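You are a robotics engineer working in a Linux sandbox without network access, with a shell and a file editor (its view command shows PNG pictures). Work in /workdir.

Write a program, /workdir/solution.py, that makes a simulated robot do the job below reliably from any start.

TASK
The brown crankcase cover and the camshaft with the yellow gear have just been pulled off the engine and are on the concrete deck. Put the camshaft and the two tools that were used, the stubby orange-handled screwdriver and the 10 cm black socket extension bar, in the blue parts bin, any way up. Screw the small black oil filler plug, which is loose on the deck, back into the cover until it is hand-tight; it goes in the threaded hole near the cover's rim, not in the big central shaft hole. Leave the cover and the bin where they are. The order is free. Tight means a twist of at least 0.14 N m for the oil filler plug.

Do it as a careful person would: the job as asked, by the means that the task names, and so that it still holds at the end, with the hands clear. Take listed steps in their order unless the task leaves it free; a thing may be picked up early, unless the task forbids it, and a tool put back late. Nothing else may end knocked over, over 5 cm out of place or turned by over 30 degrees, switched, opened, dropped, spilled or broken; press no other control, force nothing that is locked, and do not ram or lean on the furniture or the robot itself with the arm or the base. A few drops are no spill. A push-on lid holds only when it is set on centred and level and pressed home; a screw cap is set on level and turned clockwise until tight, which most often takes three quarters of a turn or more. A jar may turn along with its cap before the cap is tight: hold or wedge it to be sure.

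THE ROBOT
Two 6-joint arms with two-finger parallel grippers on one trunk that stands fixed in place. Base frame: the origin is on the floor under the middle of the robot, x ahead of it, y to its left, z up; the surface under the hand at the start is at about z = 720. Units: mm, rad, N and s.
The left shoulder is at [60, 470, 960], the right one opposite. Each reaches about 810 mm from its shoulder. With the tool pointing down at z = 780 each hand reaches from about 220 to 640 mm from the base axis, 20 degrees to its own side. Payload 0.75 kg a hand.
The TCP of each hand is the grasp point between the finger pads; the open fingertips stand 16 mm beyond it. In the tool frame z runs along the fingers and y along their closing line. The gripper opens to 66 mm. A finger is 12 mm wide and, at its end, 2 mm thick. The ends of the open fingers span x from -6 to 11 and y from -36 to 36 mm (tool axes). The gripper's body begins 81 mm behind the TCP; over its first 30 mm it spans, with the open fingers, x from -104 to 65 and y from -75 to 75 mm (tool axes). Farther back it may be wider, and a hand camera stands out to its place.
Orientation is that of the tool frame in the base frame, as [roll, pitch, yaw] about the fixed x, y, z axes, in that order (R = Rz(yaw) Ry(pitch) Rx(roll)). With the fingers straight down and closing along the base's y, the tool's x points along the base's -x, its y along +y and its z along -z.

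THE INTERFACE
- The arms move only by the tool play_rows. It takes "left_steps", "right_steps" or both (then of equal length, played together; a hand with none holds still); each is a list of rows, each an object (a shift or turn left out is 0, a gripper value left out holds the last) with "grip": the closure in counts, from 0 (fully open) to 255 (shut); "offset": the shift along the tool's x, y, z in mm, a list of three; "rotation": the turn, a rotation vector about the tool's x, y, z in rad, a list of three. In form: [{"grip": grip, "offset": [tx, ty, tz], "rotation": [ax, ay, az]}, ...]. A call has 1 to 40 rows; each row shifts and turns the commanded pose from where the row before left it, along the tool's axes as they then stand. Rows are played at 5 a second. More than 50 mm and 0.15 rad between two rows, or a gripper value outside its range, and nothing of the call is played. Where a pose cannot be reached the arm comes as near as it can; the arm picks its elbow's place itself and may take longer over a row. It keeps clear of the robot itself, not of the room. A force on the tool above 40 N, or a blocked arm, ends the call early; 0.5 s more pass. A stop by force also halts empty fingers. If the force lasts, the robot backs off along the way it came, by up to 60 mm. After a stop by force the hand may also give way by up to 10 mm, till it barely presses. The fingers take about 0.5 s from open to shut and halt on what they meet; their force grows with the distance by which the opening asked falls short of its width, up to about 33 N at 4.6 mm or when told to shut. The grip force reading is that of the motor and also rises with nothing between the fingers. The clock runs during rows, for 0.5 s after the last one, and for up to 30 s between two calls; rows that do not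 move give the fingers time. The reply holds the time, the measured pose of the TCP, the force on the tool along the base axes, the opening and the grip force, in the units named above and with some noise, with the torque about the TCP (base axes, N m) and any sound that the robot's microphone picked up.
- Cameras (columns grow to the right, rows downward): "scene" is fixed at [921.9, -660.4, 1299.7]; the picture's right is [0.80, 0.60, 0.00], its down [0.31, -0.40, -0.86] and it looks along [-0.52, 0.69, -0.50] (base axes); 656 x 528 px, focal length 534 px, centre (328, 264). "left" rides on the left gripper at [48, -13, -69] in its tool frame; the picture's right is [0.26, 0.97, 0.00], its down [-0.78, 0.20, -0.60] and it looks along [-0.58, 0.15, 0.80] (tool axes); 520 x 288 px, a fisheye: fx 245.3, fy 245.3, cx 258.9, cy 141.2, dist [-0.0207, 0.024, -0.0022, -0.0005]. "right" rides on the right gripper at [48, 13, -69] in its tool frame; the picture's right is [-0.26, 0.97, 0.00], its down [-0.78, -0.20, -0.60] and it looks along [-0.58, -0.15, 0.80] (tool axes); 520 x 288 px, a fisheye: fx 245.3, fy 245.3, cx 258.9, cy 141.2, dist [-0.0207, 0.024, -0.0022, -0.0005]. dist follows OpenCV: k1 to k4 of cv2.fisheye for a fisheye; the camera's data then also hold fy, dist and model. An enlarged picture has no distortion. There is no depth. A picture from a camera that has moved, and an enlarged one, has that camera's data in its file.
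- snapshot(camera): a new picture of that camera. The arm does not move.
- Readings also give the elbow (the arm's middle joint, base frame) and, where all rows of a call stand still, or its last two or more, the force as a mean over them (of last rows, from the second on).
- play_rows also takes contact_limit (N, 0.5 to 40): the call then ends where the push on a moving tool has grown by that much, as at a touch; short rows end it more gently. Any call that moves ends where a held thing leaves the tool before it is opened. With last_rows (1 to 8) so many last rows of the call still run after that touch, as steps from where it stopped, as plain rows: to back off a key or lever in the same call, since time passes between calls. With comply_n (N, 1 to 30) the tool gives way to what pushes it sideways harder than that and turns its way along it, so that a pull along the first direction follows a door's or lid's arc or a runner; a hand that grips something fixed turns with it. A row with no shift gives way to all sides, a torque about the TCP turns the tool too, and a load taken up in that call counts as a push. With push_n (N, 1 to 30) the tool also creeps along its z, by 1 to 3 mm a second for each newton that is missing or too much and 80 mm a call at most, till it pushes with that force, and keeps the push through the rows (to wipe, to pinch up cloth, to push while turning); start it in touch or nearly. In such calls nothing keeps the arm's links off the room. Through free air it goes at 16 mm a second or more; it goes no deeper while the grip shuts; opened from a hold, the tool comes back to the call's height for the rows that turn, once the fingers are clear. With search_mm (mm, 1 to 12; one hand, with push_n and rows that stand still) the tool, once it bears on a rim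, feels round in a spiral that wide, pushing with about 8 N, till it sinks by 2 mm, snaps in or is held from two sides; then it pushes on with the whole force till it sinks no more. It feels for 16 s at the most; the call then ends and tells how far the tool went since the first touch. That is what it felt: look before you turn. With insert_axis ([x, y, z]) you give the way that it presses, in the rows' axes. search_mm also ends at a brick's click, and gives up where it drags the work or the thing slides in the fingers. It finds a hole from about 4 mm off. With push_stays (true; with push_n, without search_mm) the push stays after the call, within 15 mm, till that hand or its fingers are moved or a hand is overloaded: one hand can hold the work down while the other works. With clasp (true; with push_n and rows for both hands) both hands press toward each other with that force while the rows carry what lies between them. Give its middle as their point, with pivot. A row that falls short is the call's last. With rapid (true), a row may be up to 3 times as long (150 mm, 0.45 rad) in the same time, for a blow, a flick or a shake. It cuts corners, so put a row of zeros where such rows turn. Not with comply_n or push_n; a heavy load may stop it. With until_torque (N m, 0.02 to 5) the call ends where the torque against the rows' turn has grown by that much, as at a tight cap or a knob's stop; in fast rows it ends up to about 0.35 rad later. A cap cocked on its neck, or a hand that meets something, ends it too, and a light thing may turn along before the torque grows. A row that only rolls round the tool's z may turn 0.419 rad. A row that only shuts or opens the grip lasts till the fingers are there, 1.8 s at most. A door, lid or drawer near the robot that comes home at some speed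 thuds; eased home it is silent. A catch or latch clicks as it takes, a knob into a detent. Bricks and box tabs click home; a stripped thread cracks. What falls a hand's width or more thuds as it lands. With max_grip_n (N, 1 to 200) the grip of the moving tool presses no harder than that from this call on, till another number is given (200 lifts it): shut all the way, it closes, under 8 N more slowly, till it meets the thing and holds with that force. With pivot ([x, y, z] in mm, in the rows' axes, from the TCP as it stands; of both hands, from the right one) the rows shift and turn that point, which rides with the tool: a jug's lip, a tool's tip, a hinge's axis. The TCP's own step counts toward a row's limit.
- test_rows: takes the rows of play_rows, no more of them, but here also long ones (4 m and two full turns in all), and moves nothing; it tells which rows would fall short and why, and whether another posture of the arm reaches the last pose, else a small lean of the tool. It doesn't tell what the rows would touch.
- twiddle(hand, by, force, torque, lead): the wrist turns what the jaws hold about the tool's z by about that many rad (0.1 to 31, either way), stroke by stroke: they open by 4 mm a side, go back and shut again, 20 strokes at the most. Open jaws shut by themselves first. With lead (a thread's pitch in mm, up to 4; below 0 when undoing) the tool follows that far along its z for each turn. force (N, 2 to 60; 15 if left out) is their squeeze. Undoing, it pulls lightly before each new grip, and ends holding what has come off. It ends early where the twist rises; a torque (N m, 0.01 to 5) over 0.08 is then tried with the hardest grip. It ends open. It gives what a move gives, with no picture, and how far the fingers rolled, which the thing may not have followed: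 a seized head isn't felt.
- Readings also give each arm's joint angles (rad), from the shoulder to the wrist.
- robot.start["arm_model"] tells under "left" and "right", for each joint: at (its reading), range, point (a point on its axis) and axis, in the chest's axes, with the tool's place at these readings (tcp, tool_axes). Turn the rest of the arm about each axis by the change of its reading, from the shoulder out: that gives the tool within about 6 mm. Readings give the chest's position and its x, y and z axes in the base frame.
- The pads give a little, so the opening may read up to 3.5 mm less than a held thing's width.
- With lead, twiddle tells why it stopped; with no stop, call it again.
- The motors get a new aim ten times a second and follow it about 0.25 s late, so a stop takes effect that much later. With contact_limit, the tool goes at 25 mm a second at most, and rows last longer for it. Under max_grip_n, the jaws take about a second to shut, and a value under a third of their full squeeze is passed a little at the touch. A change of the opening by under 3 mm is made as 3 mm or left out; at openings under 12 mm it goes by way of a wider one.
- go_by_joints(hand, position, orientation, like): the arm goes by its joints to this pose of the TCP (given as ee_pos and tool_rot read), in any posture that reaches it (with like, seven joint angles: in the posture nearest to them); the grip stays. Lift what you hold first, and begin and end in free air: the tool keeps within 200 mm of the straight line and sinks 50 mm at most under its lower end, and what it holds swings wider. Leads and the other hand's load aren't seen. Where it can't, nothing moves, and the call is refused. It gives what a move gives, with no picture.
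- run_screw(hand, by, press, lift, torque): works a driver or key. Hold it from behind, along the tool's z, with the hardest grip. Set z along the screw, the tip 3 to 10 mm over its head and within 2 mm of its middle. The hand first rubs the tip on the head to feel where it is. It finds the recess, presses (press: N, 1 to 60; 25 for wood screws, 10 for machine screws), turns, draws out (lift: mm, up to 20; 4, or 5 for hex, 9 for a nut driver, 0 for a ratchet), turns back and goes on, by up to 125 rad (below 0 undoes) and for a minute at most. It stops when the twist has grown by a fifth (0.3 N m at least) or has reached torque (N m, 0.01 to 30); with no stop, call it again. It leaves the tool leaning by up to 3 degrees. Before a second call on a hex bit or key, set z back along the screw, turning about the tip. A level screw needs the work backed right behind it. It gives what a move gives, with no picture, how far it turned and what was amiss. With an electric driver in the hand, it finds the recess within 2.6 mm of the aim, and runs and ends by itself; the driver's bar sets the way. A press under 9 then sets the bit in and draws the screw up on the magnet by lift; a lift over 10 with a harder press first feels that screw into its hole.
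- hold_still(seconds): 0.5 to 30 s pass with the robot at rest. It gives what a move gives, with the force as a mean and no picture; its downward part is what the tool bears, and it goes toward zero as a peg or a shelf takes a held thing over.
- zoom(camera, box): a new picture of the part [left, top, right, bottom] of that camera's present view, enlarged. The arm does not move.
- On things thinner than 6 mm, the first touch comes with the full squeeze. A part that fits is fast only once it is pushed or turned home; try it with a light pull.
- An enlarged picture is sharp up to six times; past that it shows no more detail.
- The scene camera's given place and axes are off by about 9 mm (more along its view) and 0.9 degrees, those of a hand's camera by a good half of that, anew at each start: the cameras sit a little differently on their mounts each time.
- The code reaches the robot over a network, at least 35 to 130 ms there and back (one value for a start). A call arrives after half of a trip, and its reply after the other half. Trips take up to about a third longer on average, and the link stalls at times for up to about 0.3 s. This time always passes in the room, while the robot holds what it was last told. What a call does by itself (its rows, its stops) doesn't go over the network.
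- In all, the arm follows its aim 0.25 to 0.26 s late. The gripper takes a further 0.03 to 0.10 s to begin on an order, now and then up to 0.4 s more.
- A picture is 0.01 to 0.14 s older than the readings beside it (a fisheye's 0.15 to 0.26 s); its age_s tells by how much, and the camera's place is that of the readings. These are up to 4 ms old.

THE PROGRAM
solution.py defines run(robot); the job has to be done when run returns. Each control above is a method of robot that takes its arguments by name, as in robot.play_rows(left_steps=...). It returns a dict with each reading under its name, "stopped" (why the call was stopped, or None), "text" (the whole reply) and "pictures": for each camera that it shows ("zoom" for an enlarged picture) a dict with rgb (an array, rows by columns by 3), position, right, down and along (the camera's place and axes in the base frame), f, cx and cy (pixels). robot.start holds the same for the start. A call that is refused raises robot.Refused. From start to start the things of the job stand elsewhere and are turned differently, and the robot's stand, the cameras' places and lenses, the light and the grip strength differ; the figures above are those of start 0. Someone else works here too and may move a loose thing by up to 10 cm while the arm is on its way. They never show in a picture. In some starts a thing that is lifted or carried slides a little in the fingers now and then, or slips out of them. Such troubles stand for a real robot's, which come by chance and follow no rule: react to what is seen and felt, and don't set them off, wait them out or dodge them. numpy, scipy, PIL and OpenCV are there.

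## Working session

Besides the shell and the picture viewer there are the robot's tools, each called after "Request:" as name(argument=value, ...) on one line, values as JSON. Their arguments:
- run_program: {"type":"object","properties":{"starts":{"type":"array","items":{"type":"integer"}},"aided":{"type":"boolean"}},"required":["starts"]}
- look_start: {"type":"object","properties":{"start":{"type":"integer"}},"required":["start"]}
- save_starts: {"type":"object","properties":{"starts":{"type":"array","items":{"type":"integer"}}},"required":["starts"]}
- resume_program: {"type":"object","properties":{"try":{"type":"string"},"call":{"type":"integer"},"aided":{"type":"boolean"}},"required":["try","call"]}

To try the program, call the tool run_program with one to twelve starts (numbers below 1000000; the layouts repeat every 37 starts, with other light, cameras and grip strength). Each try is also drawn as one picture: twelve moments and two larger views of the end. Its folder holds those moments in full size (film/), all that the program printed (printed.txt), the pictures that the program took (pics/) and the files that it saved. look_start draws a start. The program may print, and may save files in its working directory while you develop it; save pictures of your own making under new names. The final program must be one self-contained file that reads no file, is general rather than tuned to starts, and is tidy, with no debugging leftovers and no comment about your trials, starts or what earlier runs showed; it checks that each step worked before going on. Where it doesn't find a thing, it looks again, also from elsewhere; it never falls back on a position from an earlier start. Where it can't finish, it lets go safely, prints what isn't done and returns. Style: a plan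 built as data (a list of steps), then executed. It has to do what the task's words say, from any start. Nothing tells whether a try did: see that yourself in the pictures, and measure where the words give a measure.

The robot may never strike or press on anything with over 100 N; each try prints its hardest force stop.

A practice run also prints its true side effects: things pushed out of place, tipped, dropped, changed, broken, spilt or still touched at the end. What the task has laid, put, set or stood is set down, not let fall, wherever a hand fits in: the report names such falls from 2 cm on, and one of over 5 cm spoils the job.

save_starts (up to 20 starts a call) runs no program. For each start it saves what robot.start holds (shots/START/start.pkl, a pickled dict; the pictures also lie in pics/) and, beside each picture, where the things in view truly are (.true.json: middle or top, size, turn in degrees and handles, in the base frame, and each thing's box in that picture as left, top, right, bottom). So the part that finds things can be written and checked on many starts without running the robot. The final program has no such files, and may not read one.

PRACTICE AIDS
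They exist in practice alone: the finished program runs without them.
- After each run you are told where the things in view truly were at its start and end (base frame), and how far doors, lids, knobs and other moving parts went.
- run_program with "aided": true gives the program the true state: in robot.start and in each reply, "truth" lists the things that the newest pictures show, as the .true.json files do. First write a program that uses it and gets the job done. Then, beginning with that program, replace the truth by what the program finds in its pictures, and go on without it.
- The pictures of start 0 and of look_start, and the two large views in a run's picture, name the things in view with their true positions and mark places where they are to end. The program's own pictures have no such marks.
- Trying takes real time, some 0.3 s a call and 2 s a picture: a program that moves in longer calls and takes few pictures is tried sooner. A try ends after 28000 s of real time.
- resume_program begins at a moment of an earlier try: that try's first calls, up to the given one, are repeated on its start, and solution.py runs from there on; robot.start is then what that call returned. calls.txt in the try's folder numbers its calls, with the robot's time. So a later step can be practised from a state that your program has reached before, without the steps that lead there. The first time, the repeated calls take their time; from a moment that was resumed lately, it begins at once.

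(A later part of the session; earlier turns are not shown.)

```bash
cd /workdir && ls && cat b.sh && wc -l src/*.py && cat src/a_geom.py
```

```text
an1.py
an2.py
an3.py
an4.py
an5.py
an6.py
an7.py
an8.py
an9.py
b.sh
dev.py
lib.py
mont.py
off.py
pics
runs
sfm.py
shots
solution.py
src
start0
t1.py
t10.py
t2.py
t3.py
t4.py
t5.py
t6.py
t7.py
t8.py
t9.py
v
#!/bin/bash
cd /workdir; cat src/a_geom.py src/b_arm.py src/c_vision.py src/d_things.py src/x_cell.py src/x_res.py src/$1.py > solution.py; python3 -c "import ast;ast.parse(open('solution.py').read())"
  275 src/a_geom.py
  173 src/b_arm.py
  148 src/c_vision.py
  150 src/d_things.py
  174 src/e_space.py
   29 src/x_cell.py
   29 src/x_exp1.py
   41 src/x_exp2.py
    8 src/x_exp3.py
   12 src/x_exp4.py
   13 src/x_res.py
 1052 total
import functools
import itertools
from collections import namedtuple

import cv2
import numpy as np
from scipy.spatial import ConvexHull
from scipy.spatial.transform import Rotation

DECK = 720.0
UP = np.array([0.0, 0.0, 1.0])
FINGERS_DOWN = np.diag([-1.0, 1.0, -1.0])
HANDS = ("left", "right")


class Trouble(Exception):
    """A step did not work out."""


# ---------------------------------------------------------------- geometry

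def turn(vector):
    return cv2.Rodrigues(np.asarray(vector, float))[0]


def turn_vector(matrix):
    return Rotation.from_matrix(matrix).as_rotvec()


def yaw_turn(angle):
    return turn([0.0, 0.0, angle])


def unit(vector):
    vector = np.asarray(vector, float)
    return vector / np.linalg.norm(vector, axis=-1, keepdims=True)


def cross(a, b):
    return np.array([a[1] * b[2] - a[2] * b[1], a[2] * b[0] - a[0] * b[2], a[0] * b[1] - a[1] * b[0]])


def level(angle):
    return np.array([np.cos(angle), np.sin(angle), 0.0])


def heading(vector):
    return float(np.arctan2(vector[1], vector[0]))


def wrap(angle, period=2 * np.pi):
    return (angle + period / 2) % period - period / 2


class Pose:
    """A place p and axes R (as columns)."""

    def __init__(self, p, R=np.eye(3)):
        self.p, self.R = np.array(p, float), np.array(R, float)

    def __matmul__(self, other):
        return Pose(self.p + self.R @ other.p, self.R @ other.R)

    def __call__(self, points):
        return np.asarray(points, float) @ self.R.T + self.p

    def inverse(self):
        return Pose(-self.R.T @ self.p, self.R.T)

    def shifted(self, shift):
        return Pose(self.p + shift, self.R)

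    def turned(self, vector, about):
        matrix = turn(vector)
        return Pose(about + matrix @ (self.p - about), matrix @ self.R)

    def nudged(self, step):
        return self @ Pose(step[:3], turn(step[3:]))

    def toward(self, other, share):
        return Pose(self.p + share * (other.p - self.p),
                    self.R @ turn(share * turn_vector(self.R.T @ other.R)))

    def gap(self, other):
        return (np.linalg.norm(other.p - self.p),
                np.linalg.norm(turn_vector(self.R.T @ other.R)))


def pointing_down(position, yaw=0.0, lean=0.0, lean_to=0.0):
    """Tool pose facing yaw, with the fingertips leaning out toward lean_to."""
    tilt = turn(lean * cross(level(lean_to), UP))
    return Pose(position, tilt @ yaw_turn(yaw) @ FINGERS_DOWN)


class Chain:
    """Kinematics of one arm."""

    JOINTS = [0, 1, 3, 4, 5, 6]

    def __init__(self, start, hand):
        model = start["arm_model"][hand]
        chest = Pose(start["chest position"], np.transpose(start["chest axes"]))
        self.zero = np.array(model["at"])[self.JOINTS]
        self.limits = np.array(model["range"])[self.JOINTS]
        self.points = chest(np.array(model["point"])[self.JOINTS])
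        self.axes = unit(np.array(model["axis"])[self.JOINTS] @ chest.R.T)
        tool_axes = Rotation.from_matrix(np.transpose(model["tool_axes"])).as_matrix()
        self.tool = chest @ Pose(model["tcp"], tool_axes)
        self.shoulder = self.points[1]

    def links(self, q):
        """Tool pose, and a point on and the direction of each joint's axis."""
        R, t, points, axes = np.eye(3), np.zeros(3), [], []
        for point, axis, angle in zip(self.points, self.axes, q - self.zero):
            points.append(R @ point + t)
            axes.append(R @ axis)
            R = R @ turn(axis * angle)
            t = points[-1] - R @ point
        return Pose(t, R) @ self.tool, np.array(points), np.array(axes)

    def forward(self, q):
        return self.links(q)[0]

    def inverse(self, goal, q):
        """Joint angles near q that give the goal, and the miss in mm."""
        for _ in range(40):
            pose, points, axes = self.links(q)
            error = np.r_[goal.p - pose.p, 200 * turn_vector(goal.R @ pose.R.T)]
            if np.linalg.norm(error) < 0.02:
                break
            J = np.vstack([np.cross(axes, pose.p - points).T, 200 * axes.T])
            step = np.linalg.solve(J.T @ J + 4 * np.eye(6), J.T @ error)
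            q = q + step * min(1.0, 0.4 / np.abs(step).max())
        return q, np.linalg.norm(error)


# ---------------------------------------------------------------- cameras

class View:
    """An enlarged (undistorted) picture with its camera's pose."""

    def __init__(self, picture, hand=None, q=None):
        self.rgb, self.hand, self.q = picture["rgb"], hand, q
        axes = np.c_[picture["right"], picture["down"], picture["along"]]
        self.read_pose = Pose(picture["position"], Rotation.from_matrix(axes).as_matrix())
        self.pose = self.read_pose
        self.f = picture["f"]
        self.centre = np.array([picture["cx"], picture["cy"]]) - 0.5
        self.clear = np.ones(self.rgb.shape[:2], np.uint8)
        self.tints = {}

    def project(self, points):
        local = (np.asarray(points, float) - self.pose.p) @ self.pose.R
        return local[..., :2] / np.maximum(local[..., 2:], 1e-2) * self.f + self.centre

    def directions(self, pixels):
        flat = (np.asarray(pixels, float) - self.centre) / self.f
        return np.concatenate([flat, np.ones(flat.shape[:-1] + (1,))], -1)

    def on_plane(self, pixels, z):
        rays = self.directions(pixels) @ self.pose.R.T
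        return self.pose.p + rays * (z - self.pose.p[2]) / np.minimum(rays[..., 2:], -1e-3)

    def sample(self, image, points, method=cv2.INTER_LINEAR, outside=0):
        pixels = np.clip(self.project(points), -1e4, 1e4).astype(np.float32)
        return cv2.remap(image, pixels[..., 0], pixels[..., 1], method, borderValue=outside)


def plane_grid(low, high, step, z):
    x, y = np.meshgrid(np.arange(low[0], high[0], step), np.arange(low[1], high[1], step))
    return np.dstack([x, y, np.full(x.shape, z)])


# ---------------------------------------------------------------- calibration

def deck_marks(view):
    """Specks of the deck in a view: their pixels, places and descriptors."""
    height = view.pose.p[2] - DECK
    middle = view.pose.p + 0.6 * height * view.pose.R[:, 2]
    grid = plane_grid(middle - 1.3 * height, middle + 1.3 * height, 0.9, DECK)
    grey = cv2.cvtColor(view.rgb, cv2.COLOR_RGB2GRAY)
    saturation = cv2.cvtColor(view.rgb, cv2.COLOR_RGB2HSV)[..., 1]
    plain = (grey > 0.5 * np.percentile(grey, 70)) & (saturation < np.median(saturation) + 45)
    plain = cv2.morphologyEx(plain.astype(np.uint8), cv2.MORPH_CLOSE, np.ones((5, 5)))
    plain = cv2.erode(plain, np.ones((9, 9)), borderValue=0)
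    mask = view.sample(plain, grid, cv2.INTER_NEAREST)
    image = view.sample(grey.astype(np.float32), grid, cv2.INTER_CUBIC) * mask
    weight = cv2.GaussianBlur(mask.astype(np.float32), (0, 0), 11)
    ground = cv2.GaussianBlur(image, (0, 0), 11) / np.maximum(weight, 1e-3)
    specks = np.clip(128 + 900.0 * mask * (image / np.maximum(ground, 1) - 1), 0, 255)
    finder = cv2.SIFT_create(1500, contrastThreshold=0.02)
    keys, descriptors = finder.detectAndCompute(specks.astype(np.uint8), mask)
    if len(keys) < 20:
        return None
    places = grid[0, 0] + 0.9 * np.array([key.pt + (0.0,) for key in keys]) - [0.22, 0.22, 0]
    return view.project(places), places[:, :2], descriptors


def common_marks(first, second):
    """Pixels of the same specks in two views."""
    found = cv2.BFMatcher().knnMatch(first[2], second[2], k=2)
    pairs = np.array([(a.queryIdx, a.trainIdx) for a, b in found
                      if a.distance < 0.8 * b.distance], int).reshape(-1, 2)
    pairs = pairs[np.linalg.norm(first[1][pairs[:, 0]] - second[1][pairs[:, 1]], axis=1) < 130]
    if len(pairs) < 16:
        return None
    _, fits = cv2.findHomography(first[1][pairs[:, 0]], second[1][pairs[:, 1]], cv2.RANSAC, 1.3)
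    if fits is None or fits.sum() < 16:
        return None
    pairs = pairs[fits[:, 0] > 0]
    pairs = pairs[::max(1, len(pairs) // 50)]
    return first[0][pairs[:, 0]], second[0][pairs[:, 1]]


ERROR_SPREAD = np.r_[0.010, 0.006, 0.006, 0.06, 0.06, 0.04,   # joint offsets
                     5.0, 5.0, 1.5, 0.005, 0.005,             # shift and tilt of the arm's foot
                     5.0, 5.0, 5.0, 0.007, 0.007, 0.007]      # the camera's mount


def true_foot(chain, errors):
    """The rigid shift by which an arm's foot differs from the model."""
    return Pose(errors[6:9]).turned([errors[9], errors[10], 0.0], chain.shoulder)


def true_camera(chain, errors, view):
    tool = true_foot(chain, errors) @ chain.forward(view.q + errors[:6])
    return (tool @ chain.forward(view.q).inverse() @ view.read_pose).nudged(errors[11:])


def calibrate(chains, views):
    """Errors of each arm under which all views agree on the deck, and their uncertainty."""
    marks = [deck_marks(view) for view in views]
    links = []
    for i, j in itertools.combinations(range(len(views)), 2):
        if marks[i] and marks[j] and views[i].pose.gap(views[j].pose)[0] < 520:
            shared = common_marks(marks[i], marks[j])
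            if shared:
                links.append((i, j, views[i].directions(shared[0]), views[j].directions(shared[1])))
    if not links:
        raise Trouble("the deck's texture could not be followed from view to view")
    owner = [np.concatenate([[link[k]] * len(link[2]) for link in links]) for k in (0, 1)]
    rays = [np.concatenate([link[k] for link in links]) for k in (2, 3)]
    count = len(ERROR_SPREAD)
    spread = np.r_[ERROR_SPREAD, ERROR_SPREAD, ([0.25] * 3 + [0.001] * 3) * len(views)]
    x = np.zeros(len(spread))

    def camera(view, values):
        return true_camera(chains[view.hand], values[:count], view).nudged(values[count:])

    def ground(pose, directions):
        along = directions @ pose.R.T
        return pose.p[:2] + along[:, :2] * (DECK - pose.p[2]) / along[:, 2:]

    columns = [np.r_[count * HANDS.index(view.hand) + np.arange(count), 2 * count + 6 * n + np.arange(6)]
               for n, view in enumerate(views)]
    for tolerance in (30, 10, 3, 1, 0.6, 0.6, 0.6):
        misses, J = np.zeros((len(owner[0]), 2)), np.zeros((len(owner[0]), 2, len(x)))
        for n, (view, own) in enumerate(zip(views, columns)):
            values = (x * spread)[own]
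            poses = [camera(view, values + step) for step in np.diag(1e-3 * spread[own])]
            for side, sign in ((0, 1), (1, -1)):
                seen = owner[side] == n
                places = ground(camera(view, values), rays[side][seen])
                misses[seen] += sign * places
                for column, pose in zip(own, poses):
                    J[seen, :, column] += sign * (ground(pose, rays[side][seen]) - places) / 1e-3
        weights = 1 / (0.6 * np.sqrt(1 + (misses ** 2).sum(1) / tolerance ** 2))
        J = (J * weights[:, None, None]).reshape(-1, len(x))
        normal = J.T @ J + np.eye(len(x))
        x -= np.linalg.solve(normal, J.T @ (misses * weights[:, None]).ravel() + x)
    for view, own in zip(views, columns):
        view.pose = camera(view, (x * spread)[own])
    doubt = np.sqrt(np.diag(np.linalg.inv(normal))) * spread
    return (dict(zip(HANDS, (x * spread)[:2 * count].reshape(2, -1))),
            dict(zip(HANDS, doubt[:2 * count].reshape(2, -1))))
```

```bash
cd /workdir && cat src/b_arm.py src/c_vision.py
```

```text
# ---------------------------------------------------------------- arms

WIDE_BOX = [80, 0, 440, 150]
FULL_OPENING = 66.0


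class Arm:
    """One arm, moved in calibrated coordinates with its joints' friction allowed for."""

    def __init__(self, cell, hand):
        self.cell, self.robot, self.hand = cell, cell.robot, hand
        self.side = 1 if hand == "left" else -1
        self.chain = Chain(cell.robot.start, hand)
        self.errors = np.zeros(len(ERROR_SPREAD))
        self.lens = cell.robot.start["pictures"][hand]
        axes = np.c_[self.lens["right"], self.lens["down"], self.lens["along"]]
        self.mount = self.read_pose().inverse() @ Pose(self.lens["position"], axes)
        self.drift = np.zeros(6)
        self.aim = self.aim_for(self.q, 0)
        self.load = self.held = None

    def reading(self, name):
        return self.cell.state[f"{self.hand}_{name}"]

    def read_pose(self):
        return Pose(self.reading("ee_pos"), Rotation.from_euler("xyz", self.reading("tool_rot")).as_matrix())

    @property
    def q(self):
        """Joint angles, refined by the tool's pose, which is read more finely."""
        return self.chain.inverse(self.read_pose(), np.array(self.reading("joint angles"))[Chain.JOINTS])[0]

    @property
    def shoulder(self):
        return self.chain.shoulder + self.errors[6:9]

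    @property
    def pose(self):
        return self.tool_at(self.q)

    @property
    def opening(self):
        return self.reading("grip_width")

    def tool_at(self, q):
        return true_foot(self.chain, self.errors) @ self.chain.forward(q + self.errors[:6])

    def camera_at(self, tool):
        return (tool @ self.mount).nudged(self.errors[11:])

    def bearing(self, point):
        return heading(point - self.shoulder)

    def joints_for(self, goal, near=None, bend=0.2):
        """Joint readings that put the tool at the goal, or None if it is out of reach."""
        if near is None:
            out = self.bearing(goal.p)
            roll = wrap(heading(goal.R[:, 1]) - np.pi / 2 - out)
            near = np.array([-self.side * out, 0.4, 1.3, 0.0, 1.2, self.side * roll])
        goal = true_foot(self.chain, self.errors).inverse() @ goal
        q, miss = self.chain.inverse(goal, near + self.errors[:6])
        q = q - self.errors[:6]
        inside = np.all((q > self.chain.limits[:, 0] + 0.07) & (q < self.chain.limits[:, 1] - 0.07))
        return q if miss < 0.1 and inside and q[2] > bend and q[4] > 0.12 else None

    def band(self, q):
        """Middle and half width of the range in which a joint's aim leaves it at rest."""
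        wrist = self.chain.links(q)[1][4]
        stretch = np.linalg.norm((wrist - self.chain.shoulder)[:2]) / 100 - 4.5
        middle = np.array([0.5, -21.5 - 5.6 * stretch, -6, 0, 0, 1])
        half = np.array([2.5, 18 + 2 * stretch, 6, 2, 3.5, 3])
        return 1e-3 * middle + self.drift, 1e-3 * half

    def aim_for(self, q, slack):
        """The aim that holds the joints at q; slack is -1 or 1 for a joint that moves."""
        middle, half = self.band(q)
        return q + middle + half * slack

    def jump(self, goal):
        """Go by the joints, through free air."""
        q = self.joints_for(goal)
        if q is None:
            raise Trouble(f"the {self.hand} arm cannot reach {goal.p.round()}")
        self.aim = self.aim_for(q, np.clip((q - self.q) / 0.02, -1, 1))
        pose = self.chain.forward(self.aim)
        self.cell.call("go_by_joints", hand=self.hand, position=pose.p.tolist(),
                       orientation=Rotation.from_matrix(pose.R).as_euler("xyz").tolist(),
                       like=np.insert(self.aim, 2, 0.0).tolist())

    def play(self, aims, **options):
        """Play rows that lead through the given joint aims; tells why they were stopped."""
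        rows, last = [], self.chain.forward(self.aim)
        for aim in aims:
            start, end = last, self.chain.forward(aim)
            shift, angle = start.gap(end)
            parts = int(max(shift / 45, angle / 0.14)) + 1
            for k in range(parts):
                pose = start.toward(end, (k + 1) / parts)
                step = last.inverse() @ pose
                rows.append({"offset": step.p.tolist(), "rotation": turn_vector(step.R).tolist()})
                last = pose
        self.aim = aims[-1]
        for first in range(0, len(rows), 40):
            stopped = self.cell.call("play_rows", **{f"{self.hand}_steps": rows[first:first + 40]}, **options)
            if stopped:
                self.aim = self.aim_for(self.q, 0)
                return stopped
        return None

    def follow(self, goals, pace=25.0, **options):
        """Go in straight lines through the goals, at pace mm a row."""
        q, last, aims = self.q, self.pose, []
        middle, half = self.band(q)
        slack = np.clip((self.aim - q - middle) / half, -1, 1)
        for goal in goals:
            shift, angle = last.gap(goal)
            parts = int(max(shift, 200 * angle) / pace) + 1
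            for k in range(parts):
                ahead = self.joints_for(last.toward(goal, (k + 1) / parts), q, bend=0.1)
                if ahead is None:
                    raise Trouble(f"the {self.hand} arm cannot reach {goal.p.round()}")
                slack, q = np.clip(slack + (ahead - q) / 0.0015, -1, 1), ahead
                aims.append(self.aim_for(q, slack))
            last = goal
        return self.play(aims, **options)

    def settle(self, goal, tolerance=1.0, tip=(0, 0, 0), tries=8):
        """Work a point of the tool onto its goal, moving as few joints as will do."""
        for _ in range(tries):
            pose, (_, points, axes) = self.pose, self.chain.links(self.q + self.errors[:6])
            weights = np.array([1, 1, 0.6, 70, 70, 40])
            error = weights * np.r_[goal(tip) - pose(tip), turn_vector(goal.R @ pose.R.T)]
            if np.linalg.norm(error) < tolerance:
                return True
            J = weights[:, None] * np.vstack([np.cross(axes, pose(tip) - points).T, axes.T])
            options = []
            for moving in itertools.product((0.0, 1.0), repeat=6):
                step = np.linalg.lstsq(J * moving, error, rcond=None)[0] * moving
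                jitter = 0.0017 * np.linalg.norm(J * moving)
                options.append((np.hypot(np.linalg.norm(J @ step - error), jitter) + 20 * np.abs(step).max(), step))
            step = min(options[1:], key=lambda option: option[0])[1]
            middle, half = self.band(self.q)
            way = np.sign(step)
            lead = np.maximum(way * (self.aim - self.q - middle), 0.8 * half)
            self.play([np.where(way == 0, self.aim, self.q + step + middle + way * lead)] * 2)
        return False

    def grip(self, opening, force=200):
        closure = int(round(255 * (1 - opening / FULL_OPENING)))
        self.cell.call("play_rows", **{f"{self.hand}_steps": [{"grip": closure}]}, max_grip_n=force)

    def look(self, target=None, radius=0.0):
        """A wide view, or an enlarged one of a ball round the target."""
        box = WIDE_BOX
        if target is not None:
            local = self.camera_at(self.pose).inverse()(target)
            angle = np.arctan2(np.hypot(*local[:2]), local[2])
            middle = self.lens["f"] * angle * unit(local[:2]) + [self.lens["cx"], self.lens["cy"]]
            half = max(self.lens["f"] * np.arctan(radius / np.linalg.norm(local)), 35)
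            size = self.lens["rgb"].shape[1::-1]
            box = np.r_[np.clip(middle - half, 0, np.subtract(size, 20)), np.clip(middle + half, 20, size)]
        reply = self.robot.zoom(camera=self.hand, box=[int(edge) for edge in box])
        view = View(reply["pictures"]["zoom"], self.hand, self.q)
        view.pose = true_camera(self.chain, self.errors, view)
        own = draw_parts(view, [self.pose(part) for part in fingers(self.opening)])
        view.clear = 1 - cv2.dilate(own, np.ones((5, 5)))
        return view

    def mask_fingers(self, view):
        own = draw_parts(view, [self.tool_at(view.q)(part) for part in fingers(FULL_OPENING)])
        view.clear = 1 - cv2.dilate(own, np.ones((5, 5)))


# ---------------------------------------------------------------- outlines

def disc(radius, z, x=0.0, y=0.0, corners=32):
    angles = np.linspace(0, 2 * np.pi, corners, endpoint=False)
    return np.c_[x + radius * np.cos(angles), y + radius * np.sin(angles), np.full(corners, z)]


def rod(radius, low, high, end_radius=None):
    return np.vstack([disc(radius, low), disc(end_radius or radius, high)])


def block(xs, ys, zs):
    return np.array(list(itertools.product(xs, ys, zs)), float)


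def fingers(opening):
    """Convex parts that enclose both fingers, in the tool frame."""
    half = opening / 2
    tip = np.vstack([block((-3.5, 8.5), (half - 0.3, half + 2.5), (16,)),
                     block((-15, 21), (half, half + 23), (-30,))])
    root = np.vstack([tip[4:], block((-24, 30), (half, half + 29), (-46, -72))])
    return [part * (1, side, 1) for part in (tip, root) for side in (1, -1)]


def ramp(values, low, high):
    return np.clip((values - low) / (high - low), 0, 1)


def tint(view, name):
    """How strongly each pixel of the view shows the named colour."""
    if name not in view.tints:
        r, g, b = cv2.GaussianBlur(view.rgb.astype(np.float32), (0, 0), 0.7).transpose(2, 0, 1)
        brightest = np.maximum(np.maximum(r, g), b)
        if name == "blue":
            image = ramp((b - r) / (b + r + 25), 0.09, 0.24)
        elif name == "yellow":
            image = ramp((np.minimum(r, 1.25 * g) - b) / (r + 15), 0.42, 0.62)
        elif name == "orange":
            image = ramp((r - np.maximum(g, 1.15 * b)) / (r + g + 25), 0.17, 0.33)
        else:
            image = 1.5 * (1 - brightest / np.percentile(brightest[view.clear > 0], 70))
        view.tints[name] = image.astype(np.float32)
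    return view.tints[name]


def draw_parts(view, parts):
    mask = np.zeros(view.rgb.shape[:2], np.uint8)
    for part in parts:
        ahead = part[(part - view.pose.p) @ view.pose.R[:, 2] > 1]
        if len(ahead) > 2:
            corners = np.clip(view.project(ahead), -2e4, 2e4).round().astype(np.int32)
            cv2.fillConvexPoly(mask, cv2.convexHull(corners), 1)
    return mask


def pick_pixels(image, pixels, method=cv2.INTER_LINEAR):
    pixels = np.clip(pixels, -1e4, 1e4).astype(np.float32).reshape(len(pixels), -1, 2)
    return cv2.remap(image, pixels[..., 0], pixels[..., 1], method, borderMode=cv2.BORDER_REPLICATE)


def outline(view, parts, pose, count=120):
    """Points (in the thing's frame) on the visible outline, with outward normals in the picture."""
    hulls = []
    for part in parts:
        if np.min((pose(part) - view.pose.p) @ view.pose.R[:, 2]) < 10:
            return np.zeros((0, 3)), np.zeros((0, 2))
        pixels = view.project(pose(part))
        order = cv2.convexHull(pixels.astype(np.float32), returnPoints=False)[:, 0]
        edges = np.roll(pixels[order], -1, 0) - pixels[order]
        lengths = np.maximum(np.linalg.norm(edges, axis=1), 1e-6)
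        hulls.append((part[order], pixels[order], edges[:, ::-1] * (1, -1) / lengths[:, None], lengths))
    spacing = max(1.5, sum(hull[3].sum() for hull in hulls) / (1.5 * count))
    points, normals = [], []
    for hull in hulls:
        corners, _, outward, lengths = hull
        marks = np.r_[0, np.cumsum(lengths)]
        along = np.arange(spacing / 2, marks[-1], spacing)
        edge = np.searchsorted(marks, along) - 1
        share = ((along - marks[edge]) / lengths[edge])[:, None]
        own = corners[edge] * (1 - share) + np.roll(corners, -1, 0)[edge] * share
        pixels = view.project(pose(own))
        keep = np.all((pixels > 2) & (pixels < np.subtract(view.rgb.shape[1::-1], 3)), 1)
        beyond = pixels + 1.5 * outward[edge]
        for other in hulls:
            if other is not hull:
                keep &= (beyond @ other[2].T - (other[1] * other[2]).sum(1)).max(1) > 0
        if keep.any():
            keep &= pick_pixels(view.clear, pixels, cv2.INTER_NEAREST)[:, 0] > 0
        points.append(own[keep])
        normals.append(outward[edge][keep])
    return np.vstack(points), np.vstack(normals)


def edges_near(view, colour, pixels, normals, reach):
    """Offset along each normal to the likeliest place where the colour ends, and its strength."""
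    steps = np.linspace(-reach, reach, 41)
    gap = max(1.2, reach / 8)
    line = pixels[:, None] + steps[:, None] * normals[:, None]
    image, side = tint(view, colour), gap * normals[:, None]
    drop = pick_pixels(image, line - side) - pick_pixels(image, line + side)
    drop *= pick_pixels(view.clear, line - side, cv2.INTER_NEAREST)
    best = np.argmax(drop * np.exp(-0.7 * (steps / reach) ** 2), 1)
    strength = drop[np.arange(len(drop)), best]
    near = np.abs(steps - steps[best][:, None]) <= 1.5 * gap
    weights = near * np.maximum(drop - 0.6 * strength[:, None], 0) + 1e-9
    return (weights * steps).sum(1) / weights.sum(1), strength


def fit_outline(views, layers, pose, spread, reach):
    """Fit a thing's pose to its outline in the views.

    layers: (colour, convex parts) pairs. spread: how far the pose may change, along and about
    the base axes. reach: first search range in mm. Returns the pose and the share of the
    outline that was found (0 if too little of it is in view).
    """
    start, spread, x, share = pose, np.asarray(spread, float), np.zeros(6), 0.0
    reaches = np.geomspace(reach, 1.5, int(np.log(reach) / 0.3) + 2)

    def moved(values):
        return start.turned(values[3:] * spread[3:], start.p).shifted(values[:3] * spread[:3])

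    for reach in np.r_[reaches[0], reaches, reaches[-1]]:
        pose, rows, misses, weights, found = moved(x), [], [], [], []
        trials = [moved(x + 1e-3 * step) for step in np.eye(6)]
        for view, (colour, parts) in itertools.product(views, layers):
            points, normals = outline(view, parts, pose)
            if colour == "bore":
                near = (normals * (view.project(pose(points) - UP) - view.project(pose(points)))).sum(1)
                points, normals = points[near > 0], normals[near > 0]
            if len(points) < 4:
                continue
            pixels = view.project(pose(points))
            scale = view.f / np.mean((pose(points) - view.pose.p) @ view.pose.R[:, 2])
            offset, strength = edges_near(view, colour, pixels, normals, max(3.5, reach * scale))
            noise = max(0.6, 0.3 * reach * scale)
            rows.append(np.transpose([((view.project(trial(points)) - pixels) * normals).sum(1)
                                      for trial in trials]) / (1e-3 * noise))
            misses.append(offset / noise)
            weights.append(ramp(strength, 0.1, 0.45) / (1 + misses[-1] ** 2))
            found.append((strength > 0.2) & (np.abs(offset) < max(1.5, 1.2 * scale)))
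        if sum(map(len, rows)) < 20:
            return start, 0.0
        J, misses, weights = np.vstack(rows), np.concatenate(misses), np.concatenate(weights)
        x = x + np.linalg.solve((J.T * weights) @ J + np.eye(6), J.T @ (weights * misses) - x)
        share = np.concatenate(found).mean()
    return moved(x), share
```

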